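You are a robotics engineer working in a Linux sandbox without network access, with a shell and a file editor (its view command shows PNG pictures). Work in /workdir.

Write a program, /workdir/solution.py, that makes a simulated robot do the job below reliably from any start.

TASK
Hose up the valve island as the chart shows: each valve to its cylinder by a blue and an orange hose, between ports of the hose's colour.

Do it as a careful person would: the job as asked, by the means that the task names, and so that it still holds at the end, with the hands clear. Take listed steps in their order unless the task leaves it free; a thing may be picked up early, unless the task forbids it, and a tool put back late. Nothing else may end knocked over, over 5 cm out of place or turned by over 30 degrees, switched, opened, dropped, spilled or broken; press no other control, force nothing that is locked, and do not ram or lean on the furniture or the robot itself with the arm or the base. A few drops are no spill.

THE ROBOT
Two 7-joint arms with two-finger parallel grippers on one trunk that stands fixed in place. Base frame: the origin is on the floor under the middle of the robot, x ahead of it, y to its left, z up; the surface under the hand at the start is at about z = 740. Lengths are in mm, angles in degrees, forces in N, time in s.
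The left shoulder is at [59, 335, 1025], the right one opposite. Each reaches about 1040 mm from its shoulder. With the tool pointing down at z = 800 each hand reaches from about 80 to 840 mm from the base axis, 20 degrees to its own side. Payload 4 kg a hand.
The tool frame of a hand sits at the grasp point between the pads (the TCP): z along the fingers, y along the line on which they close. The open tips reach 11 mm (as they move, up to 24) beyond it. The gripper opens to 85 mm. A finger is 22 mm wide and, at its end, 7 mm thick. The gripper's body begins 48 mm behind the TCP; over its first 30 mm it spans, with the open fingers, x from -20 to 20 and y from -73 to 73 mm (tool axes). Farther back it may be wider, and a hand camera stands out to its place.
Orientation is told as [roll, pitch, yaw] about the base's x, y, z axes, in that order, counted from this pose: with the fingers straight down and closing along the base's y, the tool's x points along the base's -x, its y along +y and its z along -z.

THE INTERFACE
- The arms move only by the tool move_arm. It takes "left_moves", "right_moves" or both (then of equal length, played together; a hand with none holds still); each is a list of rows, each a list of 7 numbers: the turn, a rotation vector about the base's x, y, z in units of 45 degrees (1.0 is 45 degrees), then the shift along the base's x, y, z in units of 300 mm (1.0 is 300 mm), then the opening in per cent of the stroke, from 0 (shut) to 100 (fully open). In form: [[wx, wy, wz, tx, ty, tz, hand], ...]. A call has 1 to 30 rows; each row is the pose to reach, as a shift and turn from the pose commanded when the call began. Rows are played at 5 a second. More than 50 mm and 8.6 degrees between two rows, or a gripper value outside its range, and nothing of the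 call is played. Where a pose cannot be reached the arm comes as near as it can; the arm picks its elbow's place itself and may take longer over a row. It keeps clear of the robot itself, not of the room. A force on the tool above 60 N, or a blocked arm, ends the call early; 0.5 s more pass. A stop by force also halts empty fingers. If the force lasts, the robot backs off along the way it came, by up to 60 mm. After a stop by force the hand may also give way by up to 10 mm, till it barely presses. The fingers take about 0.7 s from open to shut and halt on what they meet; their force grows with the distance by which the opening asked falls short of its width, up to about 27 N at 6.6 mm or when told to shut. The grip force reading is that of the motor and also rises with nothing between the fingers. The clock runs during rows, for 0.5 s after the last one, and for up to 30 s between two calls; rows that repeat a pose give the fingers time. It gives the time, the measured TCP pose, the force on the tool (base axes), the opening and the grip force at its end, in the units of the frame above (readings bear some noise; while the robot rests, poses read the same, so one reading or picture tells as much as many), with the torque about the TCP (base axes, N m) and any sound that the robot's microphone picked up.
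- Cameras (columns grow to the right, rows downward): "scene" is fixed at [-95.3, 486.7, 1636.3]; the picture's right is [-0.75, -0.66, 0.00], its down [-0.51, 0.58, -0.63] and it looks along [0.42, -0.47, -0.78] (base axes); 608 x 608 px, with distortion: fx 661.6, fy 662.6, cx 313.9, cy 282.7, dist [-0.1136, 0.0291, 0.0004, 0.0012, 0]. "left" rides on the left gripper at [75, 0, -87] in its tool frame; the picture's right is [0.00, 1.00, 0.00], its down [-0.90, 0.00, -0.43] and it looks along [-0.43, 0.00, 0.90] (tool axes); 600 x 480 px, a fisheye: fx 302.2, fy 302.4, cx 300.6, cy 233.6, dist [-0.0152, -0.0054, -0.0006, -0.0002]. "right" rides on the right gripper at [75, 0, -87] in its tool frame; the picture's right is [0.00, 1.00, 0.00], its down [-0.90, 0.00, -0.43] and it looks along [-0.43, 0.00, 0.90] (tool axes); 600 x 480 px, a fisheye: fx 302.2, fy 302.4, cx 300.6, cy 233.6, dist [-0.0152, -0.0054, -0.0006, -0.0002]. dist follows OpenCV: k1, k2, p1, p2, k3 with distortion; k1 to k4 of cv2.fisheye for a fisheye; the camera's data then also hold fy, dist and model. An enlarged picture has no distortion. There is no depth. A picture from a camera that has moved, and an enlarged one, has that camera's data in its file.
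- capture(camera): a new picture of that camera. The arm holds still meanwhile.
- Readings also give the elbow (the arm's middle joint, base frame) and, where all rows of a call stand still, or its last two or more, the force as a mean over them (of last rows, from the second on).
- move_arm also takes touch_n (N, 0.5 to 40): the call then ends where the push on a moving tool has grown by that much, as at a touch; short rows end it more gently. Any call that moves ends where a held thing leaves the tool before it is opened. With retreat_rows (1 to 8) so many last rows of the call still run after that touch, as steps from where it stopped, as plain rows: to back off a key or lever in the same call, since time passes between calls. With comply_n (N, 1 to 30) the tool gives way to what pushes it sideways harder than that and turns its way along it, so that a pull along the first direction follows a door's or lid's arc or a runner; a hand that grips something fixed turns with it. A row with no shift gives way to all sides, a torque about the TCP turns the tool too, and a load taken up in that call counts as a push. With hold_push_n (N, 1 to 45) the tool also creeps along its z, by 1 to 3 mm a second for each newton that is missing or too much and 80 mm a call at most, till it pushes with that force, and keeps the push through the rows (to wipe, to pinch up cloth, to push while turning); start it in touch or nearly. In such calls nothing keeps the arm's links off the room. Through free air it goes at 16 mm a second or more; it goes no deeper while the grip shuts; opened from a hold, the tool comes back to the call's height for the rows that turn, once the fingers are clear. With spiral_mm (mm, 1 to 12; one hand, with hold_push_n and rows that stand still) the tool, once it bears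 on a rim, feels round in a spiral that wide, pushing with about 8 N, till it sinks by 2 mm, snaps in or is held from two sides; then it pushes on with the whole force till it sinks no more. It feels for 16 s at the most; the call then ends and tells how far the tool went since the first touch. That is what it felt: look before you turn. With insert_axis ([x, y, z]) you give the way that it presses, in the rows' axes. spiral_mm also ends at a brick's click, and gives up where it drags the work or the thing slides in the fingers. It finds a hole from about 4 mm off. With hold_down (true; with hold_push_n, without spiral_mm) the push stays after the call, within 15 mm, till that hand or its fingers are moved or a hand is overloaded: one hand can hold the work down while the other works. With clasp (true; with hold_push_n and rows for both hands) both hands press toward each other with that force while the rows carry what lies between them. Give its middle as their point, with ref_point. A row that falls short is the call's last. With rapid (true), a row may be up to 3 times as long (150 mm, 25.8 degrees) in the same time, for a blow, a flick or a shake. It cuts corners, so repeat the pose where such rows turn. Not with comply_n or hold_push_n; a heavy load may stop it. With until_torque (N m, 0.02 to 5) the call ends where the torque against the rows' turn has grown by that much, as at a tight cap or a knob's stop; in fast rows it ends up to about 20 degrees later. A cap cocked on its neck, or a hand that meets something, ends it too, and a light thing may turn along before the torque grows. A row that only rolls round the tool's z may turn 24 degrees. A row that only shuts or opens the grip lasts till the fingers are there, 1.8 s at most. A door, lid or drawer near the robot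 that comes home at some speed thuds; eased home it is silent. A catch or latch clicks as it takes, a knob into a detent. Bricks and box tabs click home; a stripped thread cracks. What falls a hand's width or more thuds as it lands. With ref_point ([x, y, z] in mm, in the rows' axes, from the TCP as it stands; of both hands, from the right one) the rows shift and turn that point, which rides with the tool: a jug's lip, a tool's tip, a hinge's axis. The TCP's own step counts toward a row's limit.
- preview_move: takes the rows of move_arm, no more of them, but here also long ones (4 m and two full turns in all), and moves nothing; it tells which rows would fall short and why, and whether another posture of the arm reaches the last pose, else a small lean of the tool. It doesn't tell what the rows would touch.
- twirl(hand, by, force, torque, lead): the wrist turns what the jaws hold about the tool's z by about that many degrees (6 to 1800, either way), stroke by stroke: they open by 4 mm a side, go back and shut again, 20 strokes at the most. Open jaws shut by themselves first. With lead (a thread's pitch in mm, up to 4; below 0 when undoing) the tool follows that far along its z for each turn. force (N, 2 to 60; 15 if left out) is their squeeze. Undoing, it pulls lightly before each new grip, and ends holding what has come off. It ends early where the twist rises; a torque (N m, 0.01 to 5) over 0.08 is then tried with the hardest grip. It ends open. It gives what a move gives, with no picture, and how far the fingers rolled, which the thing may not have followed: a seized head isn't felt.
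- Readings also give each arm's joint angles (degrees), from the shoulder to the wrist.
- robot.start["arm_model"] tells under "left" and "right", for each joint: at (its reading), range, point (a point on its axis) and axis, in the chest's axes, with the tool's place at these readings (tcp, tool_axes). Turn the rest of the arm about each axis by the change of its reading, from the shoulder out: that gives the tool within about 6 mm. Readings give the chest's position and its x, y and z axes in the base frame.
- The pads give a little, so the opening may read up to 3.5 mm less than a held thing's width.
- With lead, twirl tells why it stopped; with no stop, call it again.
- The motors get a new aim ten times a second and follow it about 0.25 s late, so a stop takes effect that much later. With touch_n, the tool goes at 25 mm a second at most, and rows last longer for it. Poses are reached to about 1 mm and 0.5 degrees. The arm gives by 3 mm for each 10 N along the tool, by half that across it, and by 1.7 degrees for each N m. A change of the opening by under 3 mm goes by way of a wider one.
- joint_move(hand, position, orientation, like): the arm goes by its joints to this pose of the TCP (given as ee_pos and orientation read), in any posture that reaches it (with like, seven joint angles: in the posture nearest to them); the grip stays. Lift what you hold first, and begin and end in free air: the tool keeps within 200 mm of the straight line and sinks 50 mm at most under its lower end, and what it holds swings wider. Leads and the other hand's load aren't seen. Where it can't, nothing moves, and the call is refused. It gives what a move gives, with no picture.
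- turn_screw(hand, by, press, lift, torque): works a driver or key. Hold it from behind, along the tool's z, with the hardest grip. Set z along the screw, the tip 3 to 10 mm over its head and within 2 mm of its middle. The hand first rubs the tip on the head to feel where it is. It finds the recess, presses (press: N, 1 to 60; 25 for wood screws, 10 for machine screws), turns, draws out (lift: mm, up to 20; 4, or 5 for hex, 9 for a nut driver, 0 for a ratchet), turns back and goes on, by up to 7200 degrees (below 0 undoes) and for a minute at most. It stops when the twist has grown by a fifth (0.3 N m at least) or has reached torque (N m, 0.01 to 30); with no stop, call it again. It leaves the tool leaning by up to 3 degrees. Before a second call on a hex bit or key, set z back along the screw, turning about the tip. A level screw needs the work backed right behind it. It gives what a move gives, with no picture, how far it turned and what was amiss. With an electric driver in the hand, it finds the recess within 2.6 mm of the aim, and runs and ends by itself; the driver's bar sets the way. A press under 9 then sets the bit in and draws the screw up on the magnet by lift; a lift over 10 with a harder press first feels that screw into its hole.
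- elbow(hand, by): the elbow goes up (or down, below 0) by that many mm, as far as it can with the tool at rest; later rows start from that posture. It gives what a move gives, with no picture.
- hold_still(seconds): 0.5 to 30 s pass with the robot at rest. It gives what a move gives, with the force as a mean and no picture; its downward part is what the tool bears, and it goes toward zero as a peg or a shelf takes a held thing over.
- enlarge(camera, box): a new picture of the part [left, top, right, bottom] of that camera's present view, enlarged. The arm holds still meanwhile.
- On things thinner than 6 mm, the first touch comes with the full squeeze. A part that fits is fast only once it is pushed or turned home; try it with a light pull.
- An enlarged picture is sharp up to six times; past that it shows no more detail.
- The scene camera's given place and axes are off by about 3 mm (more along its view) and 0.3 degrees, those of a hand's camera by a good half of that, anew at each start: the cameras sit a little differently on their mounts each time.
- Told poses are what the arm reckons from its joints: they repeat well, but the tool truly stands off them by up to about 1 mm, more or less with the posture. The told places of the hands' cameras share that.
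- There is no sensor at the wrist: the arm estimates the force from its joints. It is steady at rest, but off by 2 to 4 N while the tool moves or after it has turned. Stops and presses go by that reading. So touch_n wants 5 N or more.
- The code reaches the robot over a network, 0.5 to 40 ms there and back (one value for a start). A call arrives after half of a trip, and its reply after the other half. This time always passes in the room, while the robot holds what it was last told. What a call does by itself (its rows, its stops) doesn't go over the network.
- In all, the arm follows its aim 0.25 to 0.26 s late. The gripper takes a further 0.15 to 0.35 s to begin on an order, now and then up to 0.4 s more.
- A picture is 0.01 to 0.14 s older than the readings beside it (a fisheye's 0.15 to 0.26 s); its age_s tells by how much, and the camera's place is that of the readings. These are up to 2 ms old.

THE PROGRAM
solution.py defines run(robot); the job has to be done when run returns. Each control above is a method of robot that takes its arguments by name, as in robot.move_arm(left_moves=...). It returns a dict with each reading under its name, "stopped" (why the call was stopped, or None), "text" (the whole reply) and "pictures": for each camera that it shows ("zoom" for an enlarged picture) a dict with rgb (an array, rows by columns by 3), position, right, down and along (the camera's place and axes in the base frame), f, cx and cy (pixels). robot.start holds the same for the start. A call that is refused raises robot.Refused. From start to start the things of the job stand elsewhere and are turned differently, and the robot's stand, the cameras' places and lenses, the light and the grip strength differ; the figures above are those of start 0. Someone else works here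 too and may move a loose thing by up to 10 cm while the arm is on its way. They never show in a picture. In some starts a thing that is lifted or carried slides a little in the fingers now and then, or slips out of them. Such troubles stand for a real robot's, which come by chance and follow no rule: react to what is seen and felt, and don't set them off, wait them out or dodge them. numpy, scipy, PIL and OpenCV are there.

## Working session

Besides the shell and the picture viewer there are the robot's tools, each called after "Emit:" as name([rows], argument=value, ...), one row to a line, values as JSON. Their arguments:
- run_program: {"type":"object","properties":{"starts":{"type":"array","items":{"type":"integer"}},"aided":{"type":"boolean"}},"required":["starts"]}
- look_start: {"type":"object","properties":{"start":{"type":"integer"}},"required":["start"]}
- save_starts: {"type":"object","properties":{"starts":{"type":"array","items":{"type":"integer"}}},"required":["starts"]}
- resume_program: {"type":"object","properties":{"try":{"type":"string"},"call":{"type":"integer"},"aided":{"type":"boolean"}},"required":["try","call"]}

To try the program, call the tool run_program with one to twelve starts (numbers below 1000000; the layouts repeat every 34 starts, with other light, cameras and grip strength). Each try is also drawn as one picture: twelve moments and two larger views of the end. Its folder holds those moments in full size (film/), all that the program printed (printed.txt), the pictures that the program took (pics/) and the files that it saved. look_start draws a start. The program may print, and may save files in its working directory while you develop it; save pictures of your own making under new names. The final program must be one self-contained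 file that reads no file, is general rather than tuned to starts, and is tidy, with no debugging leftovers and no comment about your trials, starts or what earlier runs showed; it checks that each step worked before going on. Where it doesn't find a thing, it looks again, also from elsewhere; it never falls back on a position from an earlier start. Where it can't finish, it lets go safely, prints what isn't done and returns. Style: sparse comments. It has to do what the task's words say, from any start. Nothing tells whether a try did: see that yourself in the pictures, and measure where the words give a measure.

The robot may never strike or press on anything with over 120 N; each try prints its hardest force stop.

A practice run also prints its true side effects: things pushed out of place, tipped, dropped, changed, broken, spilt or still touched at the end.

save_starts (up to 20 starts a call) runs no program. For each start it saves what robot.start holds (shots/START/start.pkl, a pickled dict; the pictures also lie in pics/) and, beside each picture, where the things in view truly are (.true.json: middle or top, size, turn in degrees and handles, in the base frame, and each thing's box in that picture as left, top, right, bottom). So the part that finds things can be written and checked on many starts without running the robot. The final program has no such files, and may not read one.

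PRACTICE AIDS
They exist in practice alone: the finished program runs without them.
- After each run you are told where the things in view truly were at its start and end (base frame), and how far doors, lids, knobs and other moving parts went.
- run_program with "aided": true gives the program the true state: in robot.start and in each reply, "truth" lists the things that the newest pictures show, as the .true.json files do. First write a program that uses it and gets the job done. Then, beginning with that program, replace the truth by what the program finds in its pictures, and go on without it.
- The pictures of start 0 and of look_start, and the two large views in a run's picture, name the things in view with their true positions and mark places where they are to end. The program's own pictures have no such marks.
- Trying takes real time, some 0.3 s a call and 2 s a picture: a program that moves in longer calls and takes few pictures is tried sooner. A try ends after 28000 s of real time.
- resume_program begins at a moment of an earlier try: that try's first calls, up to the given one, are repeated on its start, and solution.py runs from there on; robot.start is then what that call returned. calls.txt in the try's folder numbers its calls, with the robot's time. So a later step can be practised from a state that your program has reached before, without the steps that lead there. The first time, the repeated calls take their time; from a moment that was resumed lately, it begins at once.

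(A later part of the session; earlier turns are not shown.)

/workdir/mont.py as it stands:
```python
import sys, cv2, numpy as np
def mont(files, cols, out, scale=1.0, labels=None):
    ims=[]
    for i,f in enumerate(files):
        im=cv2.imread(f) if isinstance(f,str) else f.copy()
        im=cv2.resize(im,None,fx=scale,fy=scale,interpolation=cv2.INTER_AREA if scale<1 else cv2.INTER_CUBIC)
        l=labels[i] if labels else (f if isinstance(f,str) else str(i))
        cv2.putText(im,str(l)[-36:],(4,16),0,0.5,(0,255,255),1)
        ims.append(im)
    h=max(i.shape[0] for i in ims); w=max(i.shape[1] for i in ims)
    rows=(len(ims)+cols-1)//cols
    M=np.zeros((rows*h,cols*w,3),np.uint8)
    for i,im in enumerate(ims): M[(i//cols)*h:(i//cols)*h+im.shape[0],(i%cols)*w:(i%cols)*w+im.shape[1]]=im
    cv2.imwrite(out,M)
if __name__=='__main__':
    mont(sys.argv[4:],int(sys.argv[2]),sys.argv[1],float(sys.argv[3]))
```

View /workdir/tmp/a.png

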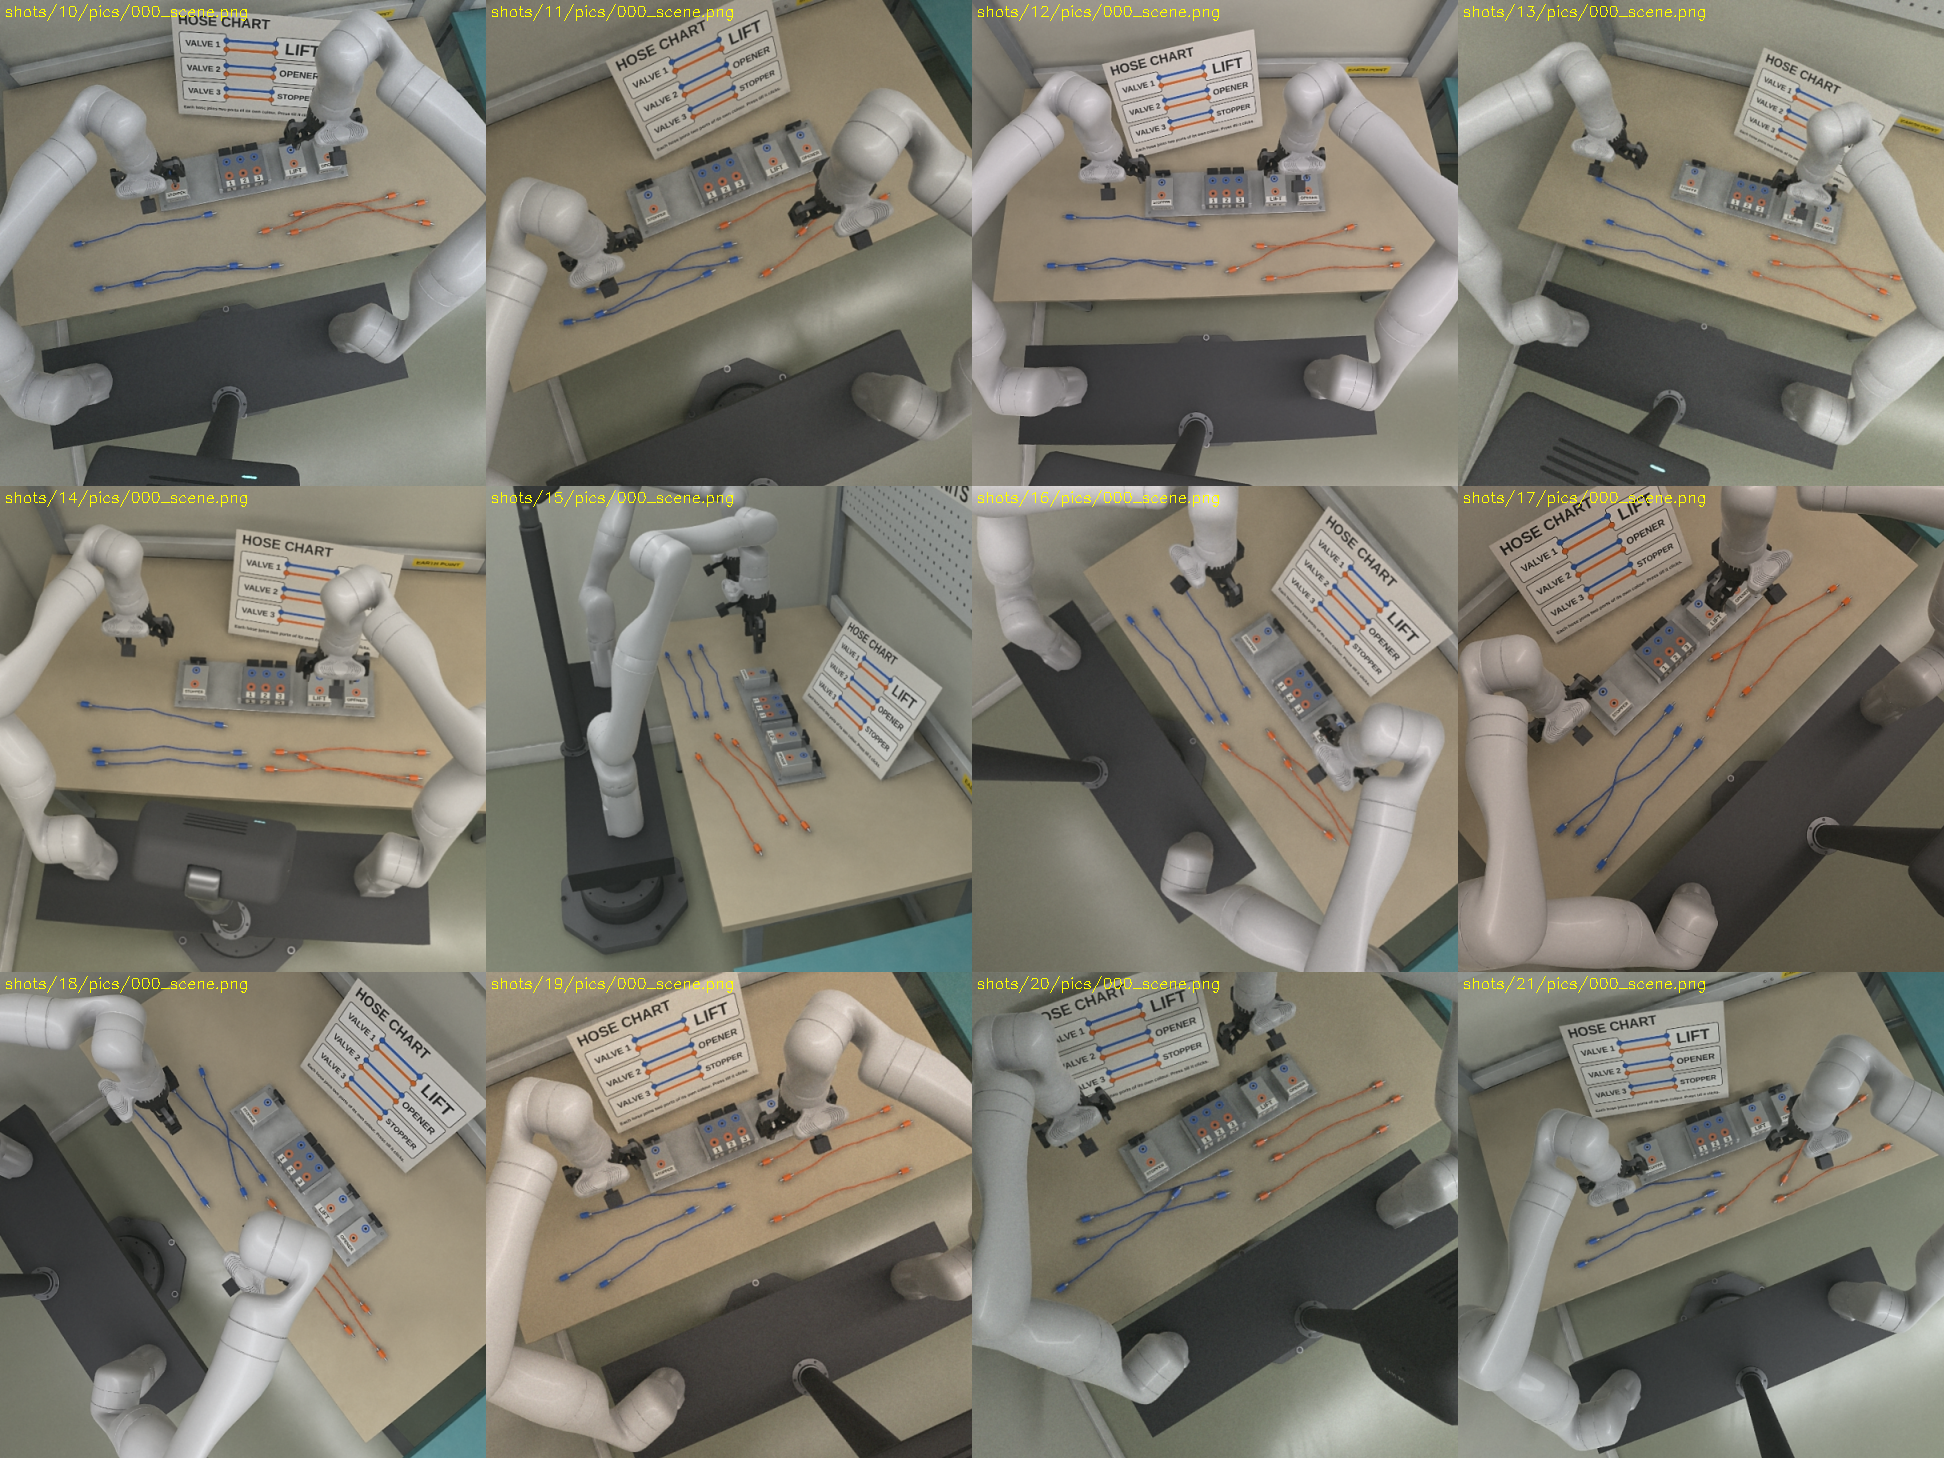

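View /workdir/tmp/b.png

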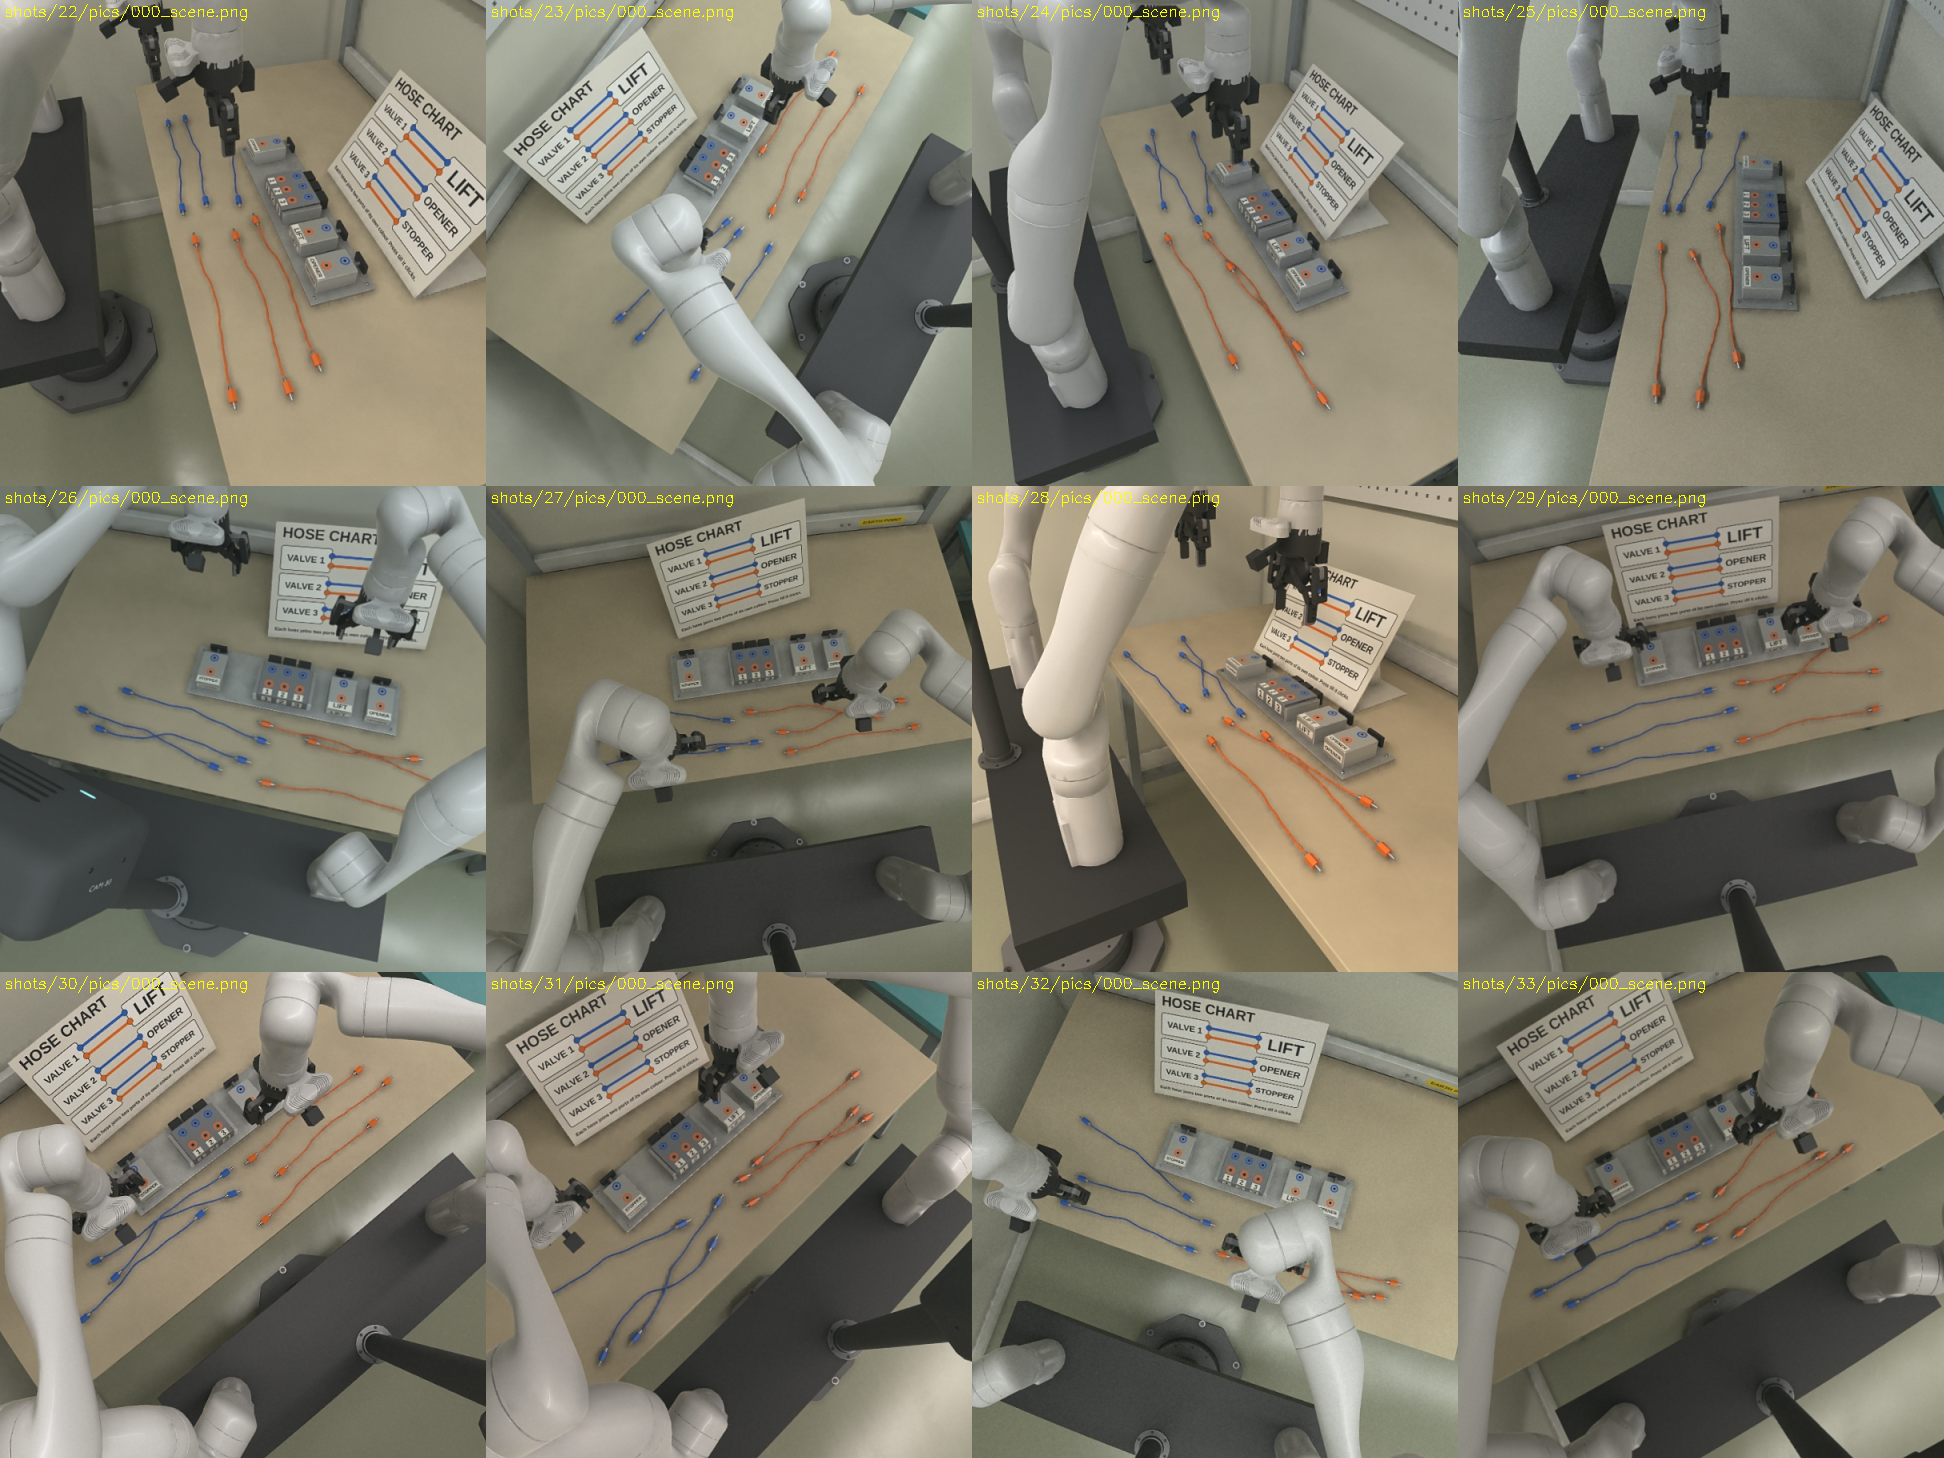

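```bash
cd /workdir; cat > base0.py <<'E'
import numpy as np, cv2, pickle
from scipy.spatial.transform import Rotation as Rot
R0=np.diag([-1.,1.,-1.])
def rot(rpy): return Rot.from_euler('xyz',rpy,degrees=True).as_matrix()@R0
def rpy(R): return Rot.from_matrix(R@R0).as_euler('xyz',degrees=True)
def unit(v): v=np.asarray(v,float); return v/np.linalg.norm(v)
def about(ax,deg): return Rot.from_rotvec(unit(ax)*np.radians(deg)).as_matrix()
class Bot:
    def __init__(s,robot):
        s.r=robot; s.last=robot.start; s.grip={h:min(100,robot.start[h+'_width']/0.85) for h in('left','right')}
    def pose(s,h): return np.array(s.last[h+'_ee_pos'],float),rot(s.last[h+'_orientation'])
    def go(s,h,p=None,R=None,grip=None,step=40,turn=8,**kw):
        p0,Rr=s.pose(h)
        p=p0 if p is None else np.array(p,float); R=Rr if R is None else R
        if grip is not None: s.grip[h]=grip
        w=Rot.from_matrix(R@Rr.T).as_rotvec(degrees=True); d=p-p0
        n=int(max(1,np.ceil(np.linalg.norm(d)/step),np.ceil(np.linalg.norm(w)/turn)))
        k=0
        while k<n:
            m=min(30,n-k)
            rows=[[*(w*i/n/45),*(d*i/n/300),s.grip[h]] for i in range(1,m+1)]
            s.last=s.r.move_arm(**{h+'_moves':[[float(x) for x in r] for r in rows]},**kw); k+=m
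        p1,R1=s.pose(h)
        print(h,'go',p.round(1),'err',(p1-p).round(1),round(np.degrees(Rot.from_matrix(R1@R.T).magnitude()),1),s.last['stopped'],s.last[h+'_joint angles'],s.last[h+'_width'],s.last[h+'_wrist_force'])
        return s.last
E
cat > ex1.py <<'E'
def run(robot):
    b=Bot(robot)
    r=b.go('right',[470,-120,900],rot([0,0,0]))
    print(r['text']); print(r.keys(), r['pictures'].keys())
    r=robot.capture(camera='right'); print(r['text']); print(r.keys(), r['pictures'].keys())
    r=robot.enlarge(camera='right',box=[200,100,400,300]); print(r['text']); print({k:(v if k!='rgb' else v.shape) for k,v in r['pictures']['zoom'].items()})
    for p in ([470,-200,900],[470,-40,900],[400,-120,900],[530,-120,900]):
        b.go('right',p,rot([0,0,0])); robot.capture(camera='right')
    b.go('right',[330,-93,790],rot([0,0,0])); robot.capture(camera='right')
    robot.enlarge(camera='right',box=[220,120,380,280])
    b.go('right',[420,-120,830],rot([0,-30,0])); robot.capture(camera='right')
    robot.enlarge(camera='right',box=[200,100,400,300])
    b.go('right',grip=19); b.go('right',grip=19); robot.capture(camera='right')
    b.go('left',[420,100,880],rot([-45,0,0]));robot.capture(camera='left'); robot.capture(camera='scene')
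    print(robot.preview_move(left_moves=[[0,0,-2,0,0,0,100]])['text'])
E
cat base0.py ex1.py > solution.py
```

```text
(no output)
```

Emit:
run_program(starts=[0])

```text
start 0: the program ran to its end; ended at 16 s after 24 calls; force stops 0; side effects: none; picture: runs/003_start0/film.png
truly, at the start (base frame, mm): blue air hose middle [251.0, 132.0, 743.0]; blue hose plug middle [258.0, -52.0, 747.0], turned 4.0 degrees; blue hose plug middle [232.0, 316.0, 747.0], turned 4.0 degrees; blue air hose middle [325.0, 200.0, 743.0]; blue hose plug middle [322.0, 19.0, 747.0], turned 14.0 degrees; blue hose plug middle [323.0, 383.0, 747.0], turned 6.0 degrees; blue air hose middle [330.0, 168.0, 744.0]; blue hose plug middle [369.0, -9.0, 747.0], turned 2.0 degrees; blue hose plug middle [275.0, 341.0, 747.0], turned 2.0 degrees; orange air hose middle [313.0, -437.0, 743.0]; orange hose plug middle [271.0, -257.0, 747.0], turned 11.0 degrees; orange hose plug middle [344.0, -619.0, 747.0], turned 11.0 degrees; orange air hose middle [361.0, -269.0, 744.0]; orange hose plug middle [307.0, -93.0, 747.0], turned 9.0 degrees; orange hose plug middle [415.0, -446.0, 747.0], turned 17.0 degrees; orange air hose middle [355.0, -346.0, 743.0]
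truly, at the end (base frame, mm): blue air hose middle [251.0, 132.0, 743.0]; blue hose plug middle [258.0, -52.0, 747.0], turned 4.0 degrees; blue hose plug middle [232.0, 316.0, 747.0], turned 4.0 degrees; blue air hose middle [325.0, 200.0, 743.0]; blue hose plug middle [322.0, 19.0, 747.0], turned 14.0 degrees; blue air hose middle [330.0, 168.0, 744.0]; blue hose plug middle [369.0, -9.0, 747.0], turned 2.0 degrees; blue hose plug middle [275.0, 341.0, 747.0], turned 2.0 degrees; orange air hose middle [313.0, -437.0, 743.0]; orange hose plug middle [271.0, -257.0, 747.0], turned 11.0 degrees; orange hose plug middle [344.0, -619.0, 747.0], turned 11.0 degrees; orange air hose middle [361.0, -269.0, 744.0]; orange hose plug middle [307.0, -93.0, 747.0], turned 9.0 degrees; orange hose plug middle [415.0, -446.0, 747.0], turned 17.0 degrees; orange air hose middle [355.0, -346.0, 743.0]; orange hose plug middle [384.0, -164.0, 747.0], turned -7.0 degrees
t_wrist_force: [0.4, -0.2, 1.3]
right_ft_torque: [0.0, 0.11, -0.16]
right_width: 85.1
right_grip_force: 0.0
right_joint angles: [2.3, 35.1, -38.6, 95.3, 24.8, 58.6, 130.9]
right_elbow: [299.1, -327.1, 1371.0]
right joints allow a turn about the tool's z of: [360.0, -80.0]
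chest position: [0.2, 0.1, 1024.9]
chest axes: [[1.0, 0.0, -0.0001], [0.0, 1.0, 0.0], [0.0001, 0.0, 1.0]]
dict_keys(['stopped', 'text', 'time_s', 'left_ee_pos', 'left_orientation', 'left_wrist_force', 'left_ft_torque', 'left_width', 'left_grip_force', 'left_joint angles', 'left_elbow', 'right_ee_pos', 'right_orientation', 'right_wrist_force', 'right_ft_torque', 'right_width', 'right_grip_force', 'right_joint angles', 'right_elbow', "right joints allow a turn about the tool's z of", 'chest position', 'chest axes', 'pictures']) dict_keys([])
taken
dict_keys(['stopped', 'text', 'taken', 'pictures']) dict_keys(['right'])
2.67 times; it has an f, cx and cy of its own
{'position': array([ 392.8, -121. ,  988. ]), 'right': array([-0.001,  1.   , -0.001]), 'down': array([0.9037, 0.0013, 0.4283]), 'along': array([ 4.283e-01, -5.000e-04, -9.037e-01]), 'f': 807.6, 'cx': 301.8, 'cy': 406.2, 'age_s': 0.238, 'rgb': (600, 600, 3)}
right go [ 470. -200.  900.] err [ 0.4 -0.5 -0.2] 0.2 None [-9.9, 31.8, -40.1, 101.5, 24.2, 55.4, 140.1] 85.1 [1.4, 0.6, 0.6]
right go [470. -40. 900.] err [ 0.4 -0.1  0.1] 0.1 None [12.9, 39.7, -37.9, 86.6, 26.2, 62.9, 123.4] 85.1 [0.3, -0.8, 0.9]
right go [ 400. -120.  900.] err [-0.5 -0.4  0.8] 0.2 None [2.1, 28.4, -41.5, 107.3, 23.5, 53.0, 125.3] 85.1 [0.6, 0.4, 2.0]
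right go [ 530. -120.  900.] err [ 1.2 -0.3 -0.5] 0.4 None [2.7, 41.3, -37.2, 83.4, 26.1, 64.5, 135.5] 85.1 [-0.4, -0.2, 1.0]
right go [330. -93. 790.] err [-1.8  0.4 -0.2] 0.2 None [19.7, 35.9, -30.0, 121.8, 35.3, 30.8, 103.9] 85.1 [-0.4, 1.2, 0.0]
right go [ 420. -120.  830.] err [ 0.6 -0.6  0.1] 0.3 None [58.8, 28.2, 17.9, 134.4, 104.5, 12.5, 32.9] 85.1 [0.3, -1.0, -0.3]
right go [ 420.6 -120.6  830.1] err [ 0.1  0.7 -0.1] 0.3 None [58.3, 28.2, 17.0, 134.5, 106.0, 13.1, 31.3] 15.6 [-0.8, -0.1, 0.8]
right go [ 420.7 -119.9  830. ] err [0. 0. 0.] 0.0 None [58.3, 28.2, 17.0, 134.5, 106.0, 13.1, 31.3] 15.6 [-0.5, 0.0, 0.8]
left go [420. 100. 880.] err [0.1 0.2 0.1] 0.3 None [-40.9, 55.7, -68.0, 120.5, 14.9, 22.0, 157.6] 85.1 [3.6, 2.5, -0.3]
left hand would fall short: row 1 (row 1: joint 6, 7 at its end (1 is at the shoulder); short by 1.0 mm and 15.0 degrees; another posture of the arm reaches the last pose)
```

```bash
cd /workdir; ls runs/003_start0 runs/003_start0/*/; head -5 runs/003_start0/printed.txt; cat runs/003_start0/calls.txt | cut -c1-150 | head -30; cd runs/003_start0/pics; python3 ../../../mont.py /workdir/tmp/a.png 3 1 $(ls *.png | grep -v ^000 | sed -n '1p;2p;7p;8p;9p;10p;11p;12p;13p')
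```

```text
runs/003_start0:
calls.txt
film
film.png
pics
printed.txt
solution.py

runs/003_start0/film/:
00_0s.png
01_0s.png
02_6s.png
03_6s.png
04_6s.png
05_11s.png
06_11s.png
07_16s.png
08_16s.png
09_16s.png
10_16s.png
11_16s.png

runs/003_start0/pics/:
000_left.json
000_left.png
000_right.json
000_right.png
000_scene.json
000_scene.png
002_right.json
002_right.png
003_zoom.json
003_zoom.png
005_right.json
005_right.png
007_right.json
007_right.png
010_right.json
010_right.png
012_right.json
012_right.png
014_right.json
014_right.png
015_zoom.json
015_zoom.png
018_right.json
018_right.png
019_zoom.json
019_zoom.png
022_right.json
022_right.png
024_left.json
024_left.png
025_scene.json
025_scene.png
right go [ 470. -120.  900.] err [-0.5  0.6 -0.1] 0.1 None [2.3, 35.1, -38.6, 95.3, 24.8, 58.6, 130.9] 85.1 [0.4, -0.2, 1.3]
time_s: 1.6
left_ee_pos: [512.8, 180.0, 1018.1]
left_orientation: [0.0, 0.0, 0.1]
left_wrist_force: [-0.6, -0.3, 0.3]
1 1.6 s move_arm
2 1.6 s capture
3 1.7 s enlarge
4 2.8 s move_arm
5 2.8 s capture
6 4.5 s move_arm
7 4.5 s capture
8 5.7 s move_arm
9 5.7 s capture
10 7.0 s move_arm
11 7.1 s capture
12 9.0 s move_arm
13 9.0 s capture
14 9.1 s enlarge
15 11.4 s move_arm
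16 11.4 s capture
17 11.5 s enlarge
18 13.0 s move_arm
19 13.8 s move_arm
20 13.8 s capture
21 15.5 s move_arm
22 15.6 s capture
23 15.6 s capture
24 15.7 s preview_move
```

View /workdir/tmp/a.png

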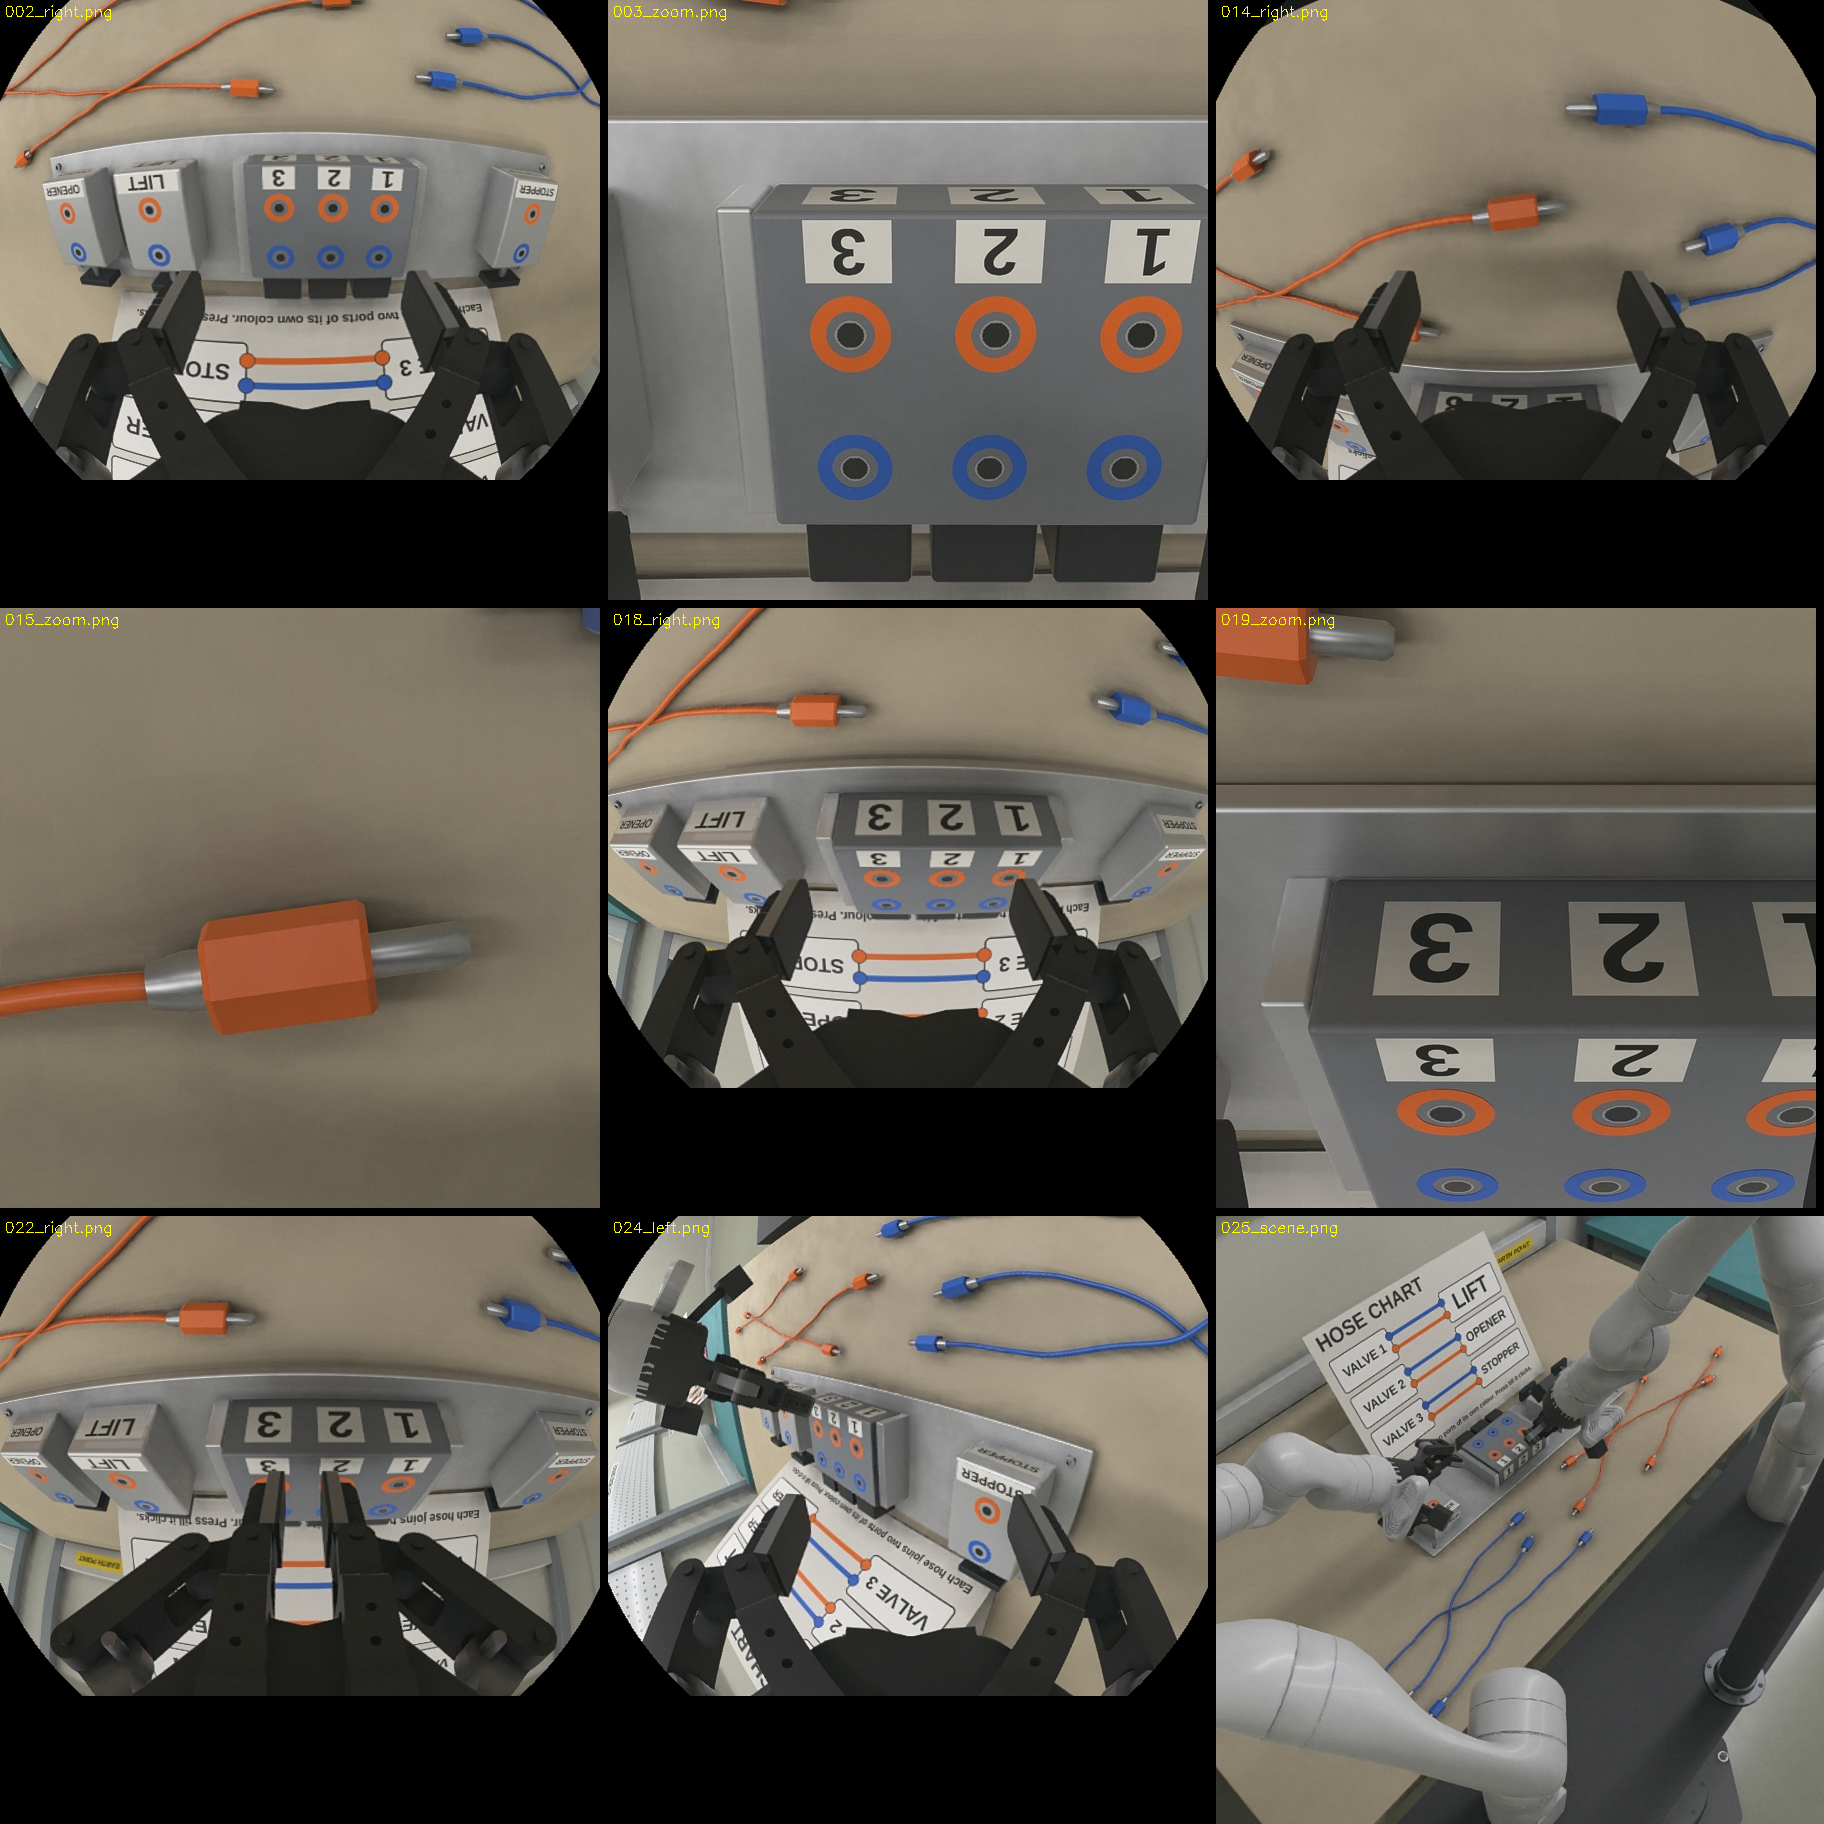

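```bash
cd /workdir; cat > dev.py <<'E'
import numpy as np, cv2, json, glob, os, pickle
def load(path):
    path=path.replace('.png','')
    d=json.load(open(path+'.json'))
    for k in ('position','right','down','along'): d[k]=np.array(d[k],float)
    d['rgb']=cv2.imread(path+'.png')[:,:,::-1].copy()
    return d
def save(path,rgb): cv2.imwrite(path,rgb[:,:,::-1] if rgb.ndim==3 else rgb)
E
cat > cam0.py <<'E'
import numpy as np, cv2
class View:
    def __init__(s,pic):
        s.rgb=pic['rgb']; s.o=np.array(pic['position'],float)
        A=np.array([pic['right'],pic['down'],pic['along']],float); u,_,vt=np.linalg.svd(A); s.A=u@vt
        s.f=np.array([pic['f'],pic.get('fy',pic['f'])]); s.c=np.array([pic['cx'],pic['cy']])
        s.model=pic.get('model'); s.k=np.array(pic.get('dist',[0]*5),float)
    def px(s,P):
        q=(np.asarray(P,float)-s.o)@s.A.T
        if s.model=='fisheye':
            r=np.hypot(q[...,0],q[...,1])+1e-9; t=np.arctan2(r,q[...,2]); t2=t*t
            d=t*(1+t2*(s.k[0]+t2*(s.k[1]+t2*(s.k[2]+t2*s.k[3]))))
            return q[...,:2]*(d/r)[...,None]*s.f+s.c
        x=q[...,:2]/q[...,2:]
        if s.model:
            k1,k2,p1,p2,k3=s.k; r2=(x*x).sum(-1); g=1+r2*(k1+r2*(k2+r2*k3)); a,b=x[...,0],x[...,1]
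            x=np.stack([a*g+2*p1*a*b+p2*(r2+2*a*a),b*g+p1*(r2+2*b*b)+2*p2*a*b],-1)
        return x*s.f+s.c
    def ray(s,uv):
        x=(np.asarray(uv,float)-s.c)/s.f
        if s.model=='fisheye':
            d=np.linalg.norm(x,axis=-1)+1e-9; t=d.copy()
            for _ in range(8): t2=t*t; t=d/(1+t2*(s.k[0]+t2*(s.k[1]+t2*(s.k[2]+t2*s.k[3]))))
            q=np.concatenate([x*(np.sin(t)/d)[...,None],np.cos(t)[...,None]],-1)
        else:
            if s.model: x=cv2.undistortPoints(x.reshape(-1,1,2),np.eye(3),s.k).reshape(x.shape)
            q=np.concatenate([x,np.ones(x.shape[:-1]+(1,))],-1); q/=np.linalg.norm(q,axis=-1,keepdims=True)
        return q@s.A
    def at(s,uv,z):
        d=s.ray(uv); return s.o+d*((z-s.o[2])/d[...,2:])
    def plan(s,x0,x1,y0,y1,z,res=1.):
        X,Y=np.meshgrid(np.arange(x1,x0,-res),np.arange(y1,y0,-res),indexing='ij')
        uv=s.px(np.stack([X,Y,np.full_like(X,z)],-1)).astype(np.float32)
        return cv2.remap(s.rgb,uv[...,0],uv[...,1],cv2.INTER_CUBIC)
E
cat > t1.py <<'E'
from dev import *; from cam0 import *
from scipy.optimize import least_squares
V=[View(load(f'runs/003_start0/pics/{n:03d}_right')) for n in (2,5,7,10,12)]
def rings(v):
    hsv=cv2.cvtColor(v.rgb,cv2.COLOR_RGB2HSV); out=[]
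    for col,m in (('o',(hsv[...,0]<16)&(hsv[...,1]>130)&(hsv[...,2]>70)),('b',(abs(hsv[...,0].astype(int)-110)<12)&(hsv[...,1]>110))):
        cs,h=cv2.findContours(m.astype(np.uint8),cv2.RETR_CCOMP,cv2.CHAIN_APPROX_NONE)
        for c,hh in zip(cs,h[0]):
            if hh[3]<0 and hh[2]>=0 and cv2.contourArea(c)>60:
                P=v.at(c[:,0].astype(float),785); e=cv2.fitEllipse(P[:,:2].astype(np.float32))
                if e[1][0]/e[1][1]>.8: out.append((col,v.px([*e[0],785]),np.array(e[0]),e[1]))
    return out
Rg=[rings(v) for v in V]
for col,uv,p,sz in sorted(Rg[0],key=lambda r:(r[0],r[2][1])):
    obs=[(v,r[1]) for v,R in zip(V,Rg) for r in R if r[0]==col and np.linalg.norm(r[2]-p)<12]
    f=lambda X:np.concatenate([v.px(X)-u for v,u in obs])
    s=least_squares(f,[*p,785]); print(col,s.x.round(1),len(obs),np.abs(s.fun).max().round(2),np.round(sz,1))
v=View(load('runs/003_start0/pics/015_zoom'))
for uv in [(146,378),(199,372),(372,345),(470,332),(373,318),(378,368),(290,298),(300,420),(100,372),(101,398)]: print(uv,v.at(uv,747).round(1))
im=V[0].plan(380,580,-340,110,783,0.4); save('tmp/a.png',im)
E
python3 t1.py
```

```text
b [ 510.5 -340.9  781.2] 4 1.43 [18.9 19.7]
b [ 508.6 -241.1  785. ] 4 1.63 [19.6 19.8]
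b [ 508.  -138.   785.6] 5 2.04 [20.5 20.6]
b [507.8 -99.6 786. ] 5 2.13 [20.5 20.6]
b [507.7 -61.3 786.2] 5 2.12 [20.6 20.7]
b [507.7  87.7 785.8] 5 1.55 [19.3 20.1]
o [ 469.3 -341.   781.2] 4 1.54 [19.2 19.8]
o [ 468.  -241.3  784.6] 4 1.93 [19.8 19.9]
o [ 467.6 -138.   785.4] 5 2.22 [20.6 20.7]
o [467.5 -99.6 785.7] 5 2.31 [20.7 20.8]
o [467.3 -61.2 786. ] 5 2.23 [20.7 20.7]
o [467.3  87.9 785.6] 5 1.44 [19.7 20.7]
(146, 378) [ 306.4 -115.1  747. ]
(199, 372) [ 305.5 -107.9  747. ]
(372, 345) [301.7 -84.6 747. ]
(470, 332) [299.8 -71.6 747. ]
(373, 318) [297.9 -84.6 747. ]
(378, 368) [305.  -83.7 747. ]
(290, 298) [295.1 -95.5 747. ]
(300, 420) [312.7 -94.2 747. ]
(100, 372) [ 305.5 -121.2  747. ]
(101, 398) [ 309.4 -121.4  747. ]
```

View /workdir/tmp/a.png

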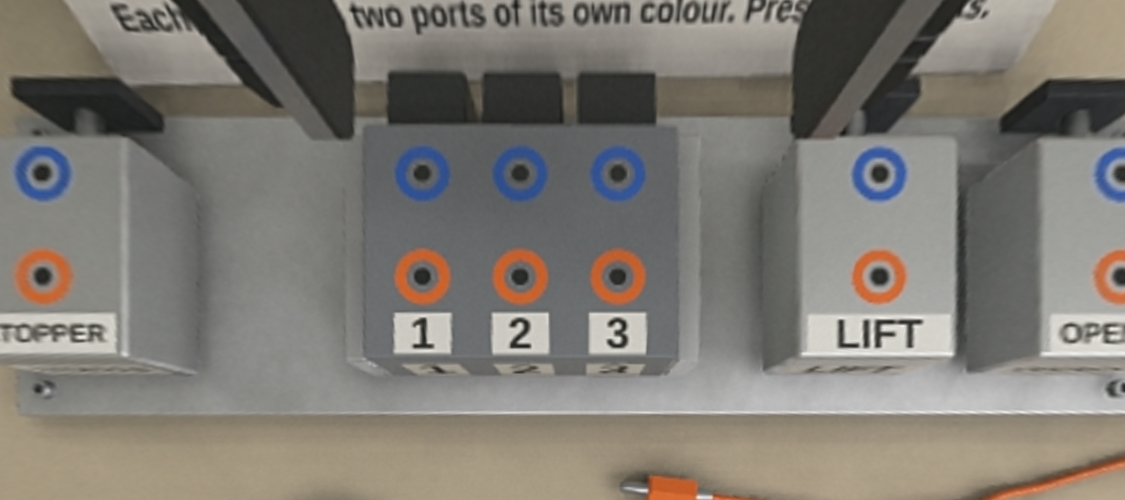

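```bash
cd /workdir; cat > kin0.py <<'E'
import numpy as np
from scipy.spatial.transform import Rotation as Rot
class Kin:
    def __init__(s,m,chest):
        s.at=np.array(m['at']); s.lim=np.array(m['range']); s.P=np.array(m['point'])+chest
        s.A=np.array(m['axis']); s.A/=np.linalg.norm(s.A,axis=1,keepdims=True)
        s.tcp=np.array(m['tcp'])+chest; s.R=np.array(m['tool_axes']).T
    def fk(s,q):
        R=np.eye(3); t=np.zeros(3); P=[];A=[]
        Rs=Rot.from_rotvec(s.A*np.radians(q-s.at)[:,None]).as_matrix()
        for i in range(7):
            P.append(R@s.P[i]+t); A.append(R@s.A[i])
            t=t+R@(s.P[i]-Rs[i]@s.P[i]); R=R@Rs[i]
        return R@s.tcp+t,R@s.R,np.array(P),np.array(A)
E
python3 - <<'E'
import pickle,numpy as np
from kin0 import *
np.set_printoptions(precision=3,suppress=True)
d=pickle.load(open('shots/0/start.pkl','rb'))
for h in ('left','right'):
    k=Kin(d['arm_model'][h],np.array(d['chest position']))
    p,R,P,A=k.fk(np.zeros(7)); print(p,R,P,A,sep='\n')
k=Kin(d['arm_model']['right'],np.array(d['chest position']))
for q in ([2.3, 35.1, -38.6, 95.3, 24.8, 58.6, 130.9],[19.7, 35.9, -30.0, 121.8, 35.3, 30.8, 103.9],[58.8, 28.2, 17.9, 134.4, 104.5, 12.5, 32.9]):
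    p,R,P,A=k.fk(np.array(q)); print(p,P[3],P[5])
E
```

```text
[  60.163  328.805 2069.494]
[[-1. -0. -0.]
 [ 0. -1.  0.]
 [-0.  0.  1.]]
[[  60.2    330.1    896.5  ]
 [  60.147  335.446 1024.9  ]
 [  60.197  341.836 1235.315]
 [  60.156  335.468 1445.661]
 [  60.187  329.081 1654.095]
 [  60.134  328.909 1759.994]
 [  60.126  328.79  1927.494]]
[[ 0.  0. -1.]
 [-0.  1.  0.]
 [-0. -0.  1.]
 [ 0.  1.  0.]
 [ 0.  0.  1.]
 [ 0.  1. -0.]
 [-0.  0.  1.]]
[  60.308 -328.463 2069.605]
[[-1.  0.  0.]
 [-0. -1. -0.]
 [ 0. -0.  1.]]
[[  60.2   -329.9    896.5  ]
 [  60.241 -335.26  1024.9  ]
 [  60.214 -341.658 1235.273]
 [  60.208 -335.301 1445.69 ]
 [  60.237 -328.894 1654.101]
 [  60.244 -328.688 1760.105]
 [  60.3   -328.504 1927.605]]
[[ 0.  0.  1.]
 [-0.  1.  0.]
 [-0.  0. -1.]
 [-0.  1. -0.]
 [-0. -0. -1.]
 [-0.  1. -0.]
 [-0.  0. -1.]]
[ 469.848 -119.815  899.794] [ 299.007 -327.102 1371.468] [ 470.857 -119.577 1209.292]
[328.661 -92.909 790.097] [ 292.194 -253.469 1367.641] [ 327.641  -92.86  1099.596]
[ 420.849 -121.178  830.202] [ 168.971 -161.276 1394.834] [ 267.338 -120.378 1098.948]
```

```bash
cd /workdir; cat > ex2.py <<'E'
def frame(a,u,th):
    c,s=np.cos(np.radians(th)),np.sin(np.radians(th))
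    z=c*a-s*u; x=s*a+c*u
    return np.column_stack([x,np.cross(z,x),z])
def run(robot):
    b=Bot(robot); Z=np.array([0,0,1.])
    def cap(h,box=None):
        b.last=robot.hold_still(seconds=0.5); robot.capture(camera=h)
        if box: robot.enlarge(camera=h,box=box)
    b.go('left',[480,300,1000])
    a=np.array([-np.sin(np.radians(9)),np.cos(np.radians(9)),0]); c=np.array([307,-93,747.])-2.8*a
    R=frame(a,Z,45); p=c-14.8*a+18.7*Z
    b.go('right',[350,-200,950],rot([0,0,-81]),grip=40)
    b.go('right',p+60*Z,R); b.go('right',p+60*Z,R); cap('right')
    b.go('right',p+10*Z,R); b.go('right',p+10*Z,R); b.go('right',p,R,step=4); b.go('right',p,R); cap('right',[225,200,375,350])
    r=b.go('right',grip=0); r=b.go('right',grip=0); print(r['text']); cap('right',[225,200,375,350])
    b.go('right',p+40*Z,R,step=20); cap('right',[225,200,375,350]); robot.capture(camera='scene')
    R2=frame(-Z,a,45)
    b.go('right',p+90*Z-30*a,R2,step=20); cap('right',[225,200,375,350]); robot.enlarge(camera='scene',box=[300,120,520,340])
    R3=frame(-Z,np.array([-1.,0,0]),45)
    b.go('right',[467-18.7,-138,860],R3,step=20); cap('right',[225,200,375,350]); robot.enlarge(camera='scene',box=[300,120,520,340])
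    b.go('right',[467.4-18.7,-138,786+13+11.5+14.8+3],R3,step=20); b.go('right',[467.4-18.7,-138,786+13+11.5+14.8+3],R3,step=20); cap('right',[225,200,375,350])
    b.last=r=robot.move_arm(right_moves=[[0,0,0,0,0,0,0]]*5,hold_push_n=20,spiral_mm=5,insert_axis=[0,0,-1]); print(r['text']); cap('right',[225,200,375,350])
    b.go('right',grip=35);b.go('right',grip=35); p,R=b.pose('right'); b.go('right',p-80*R[:,2]); cap('right');robot.enlarge(camera='scene',box=[300,120,520,340])
E
cat base0.py ex2.py > solution.py
```

```text
(no output)
```

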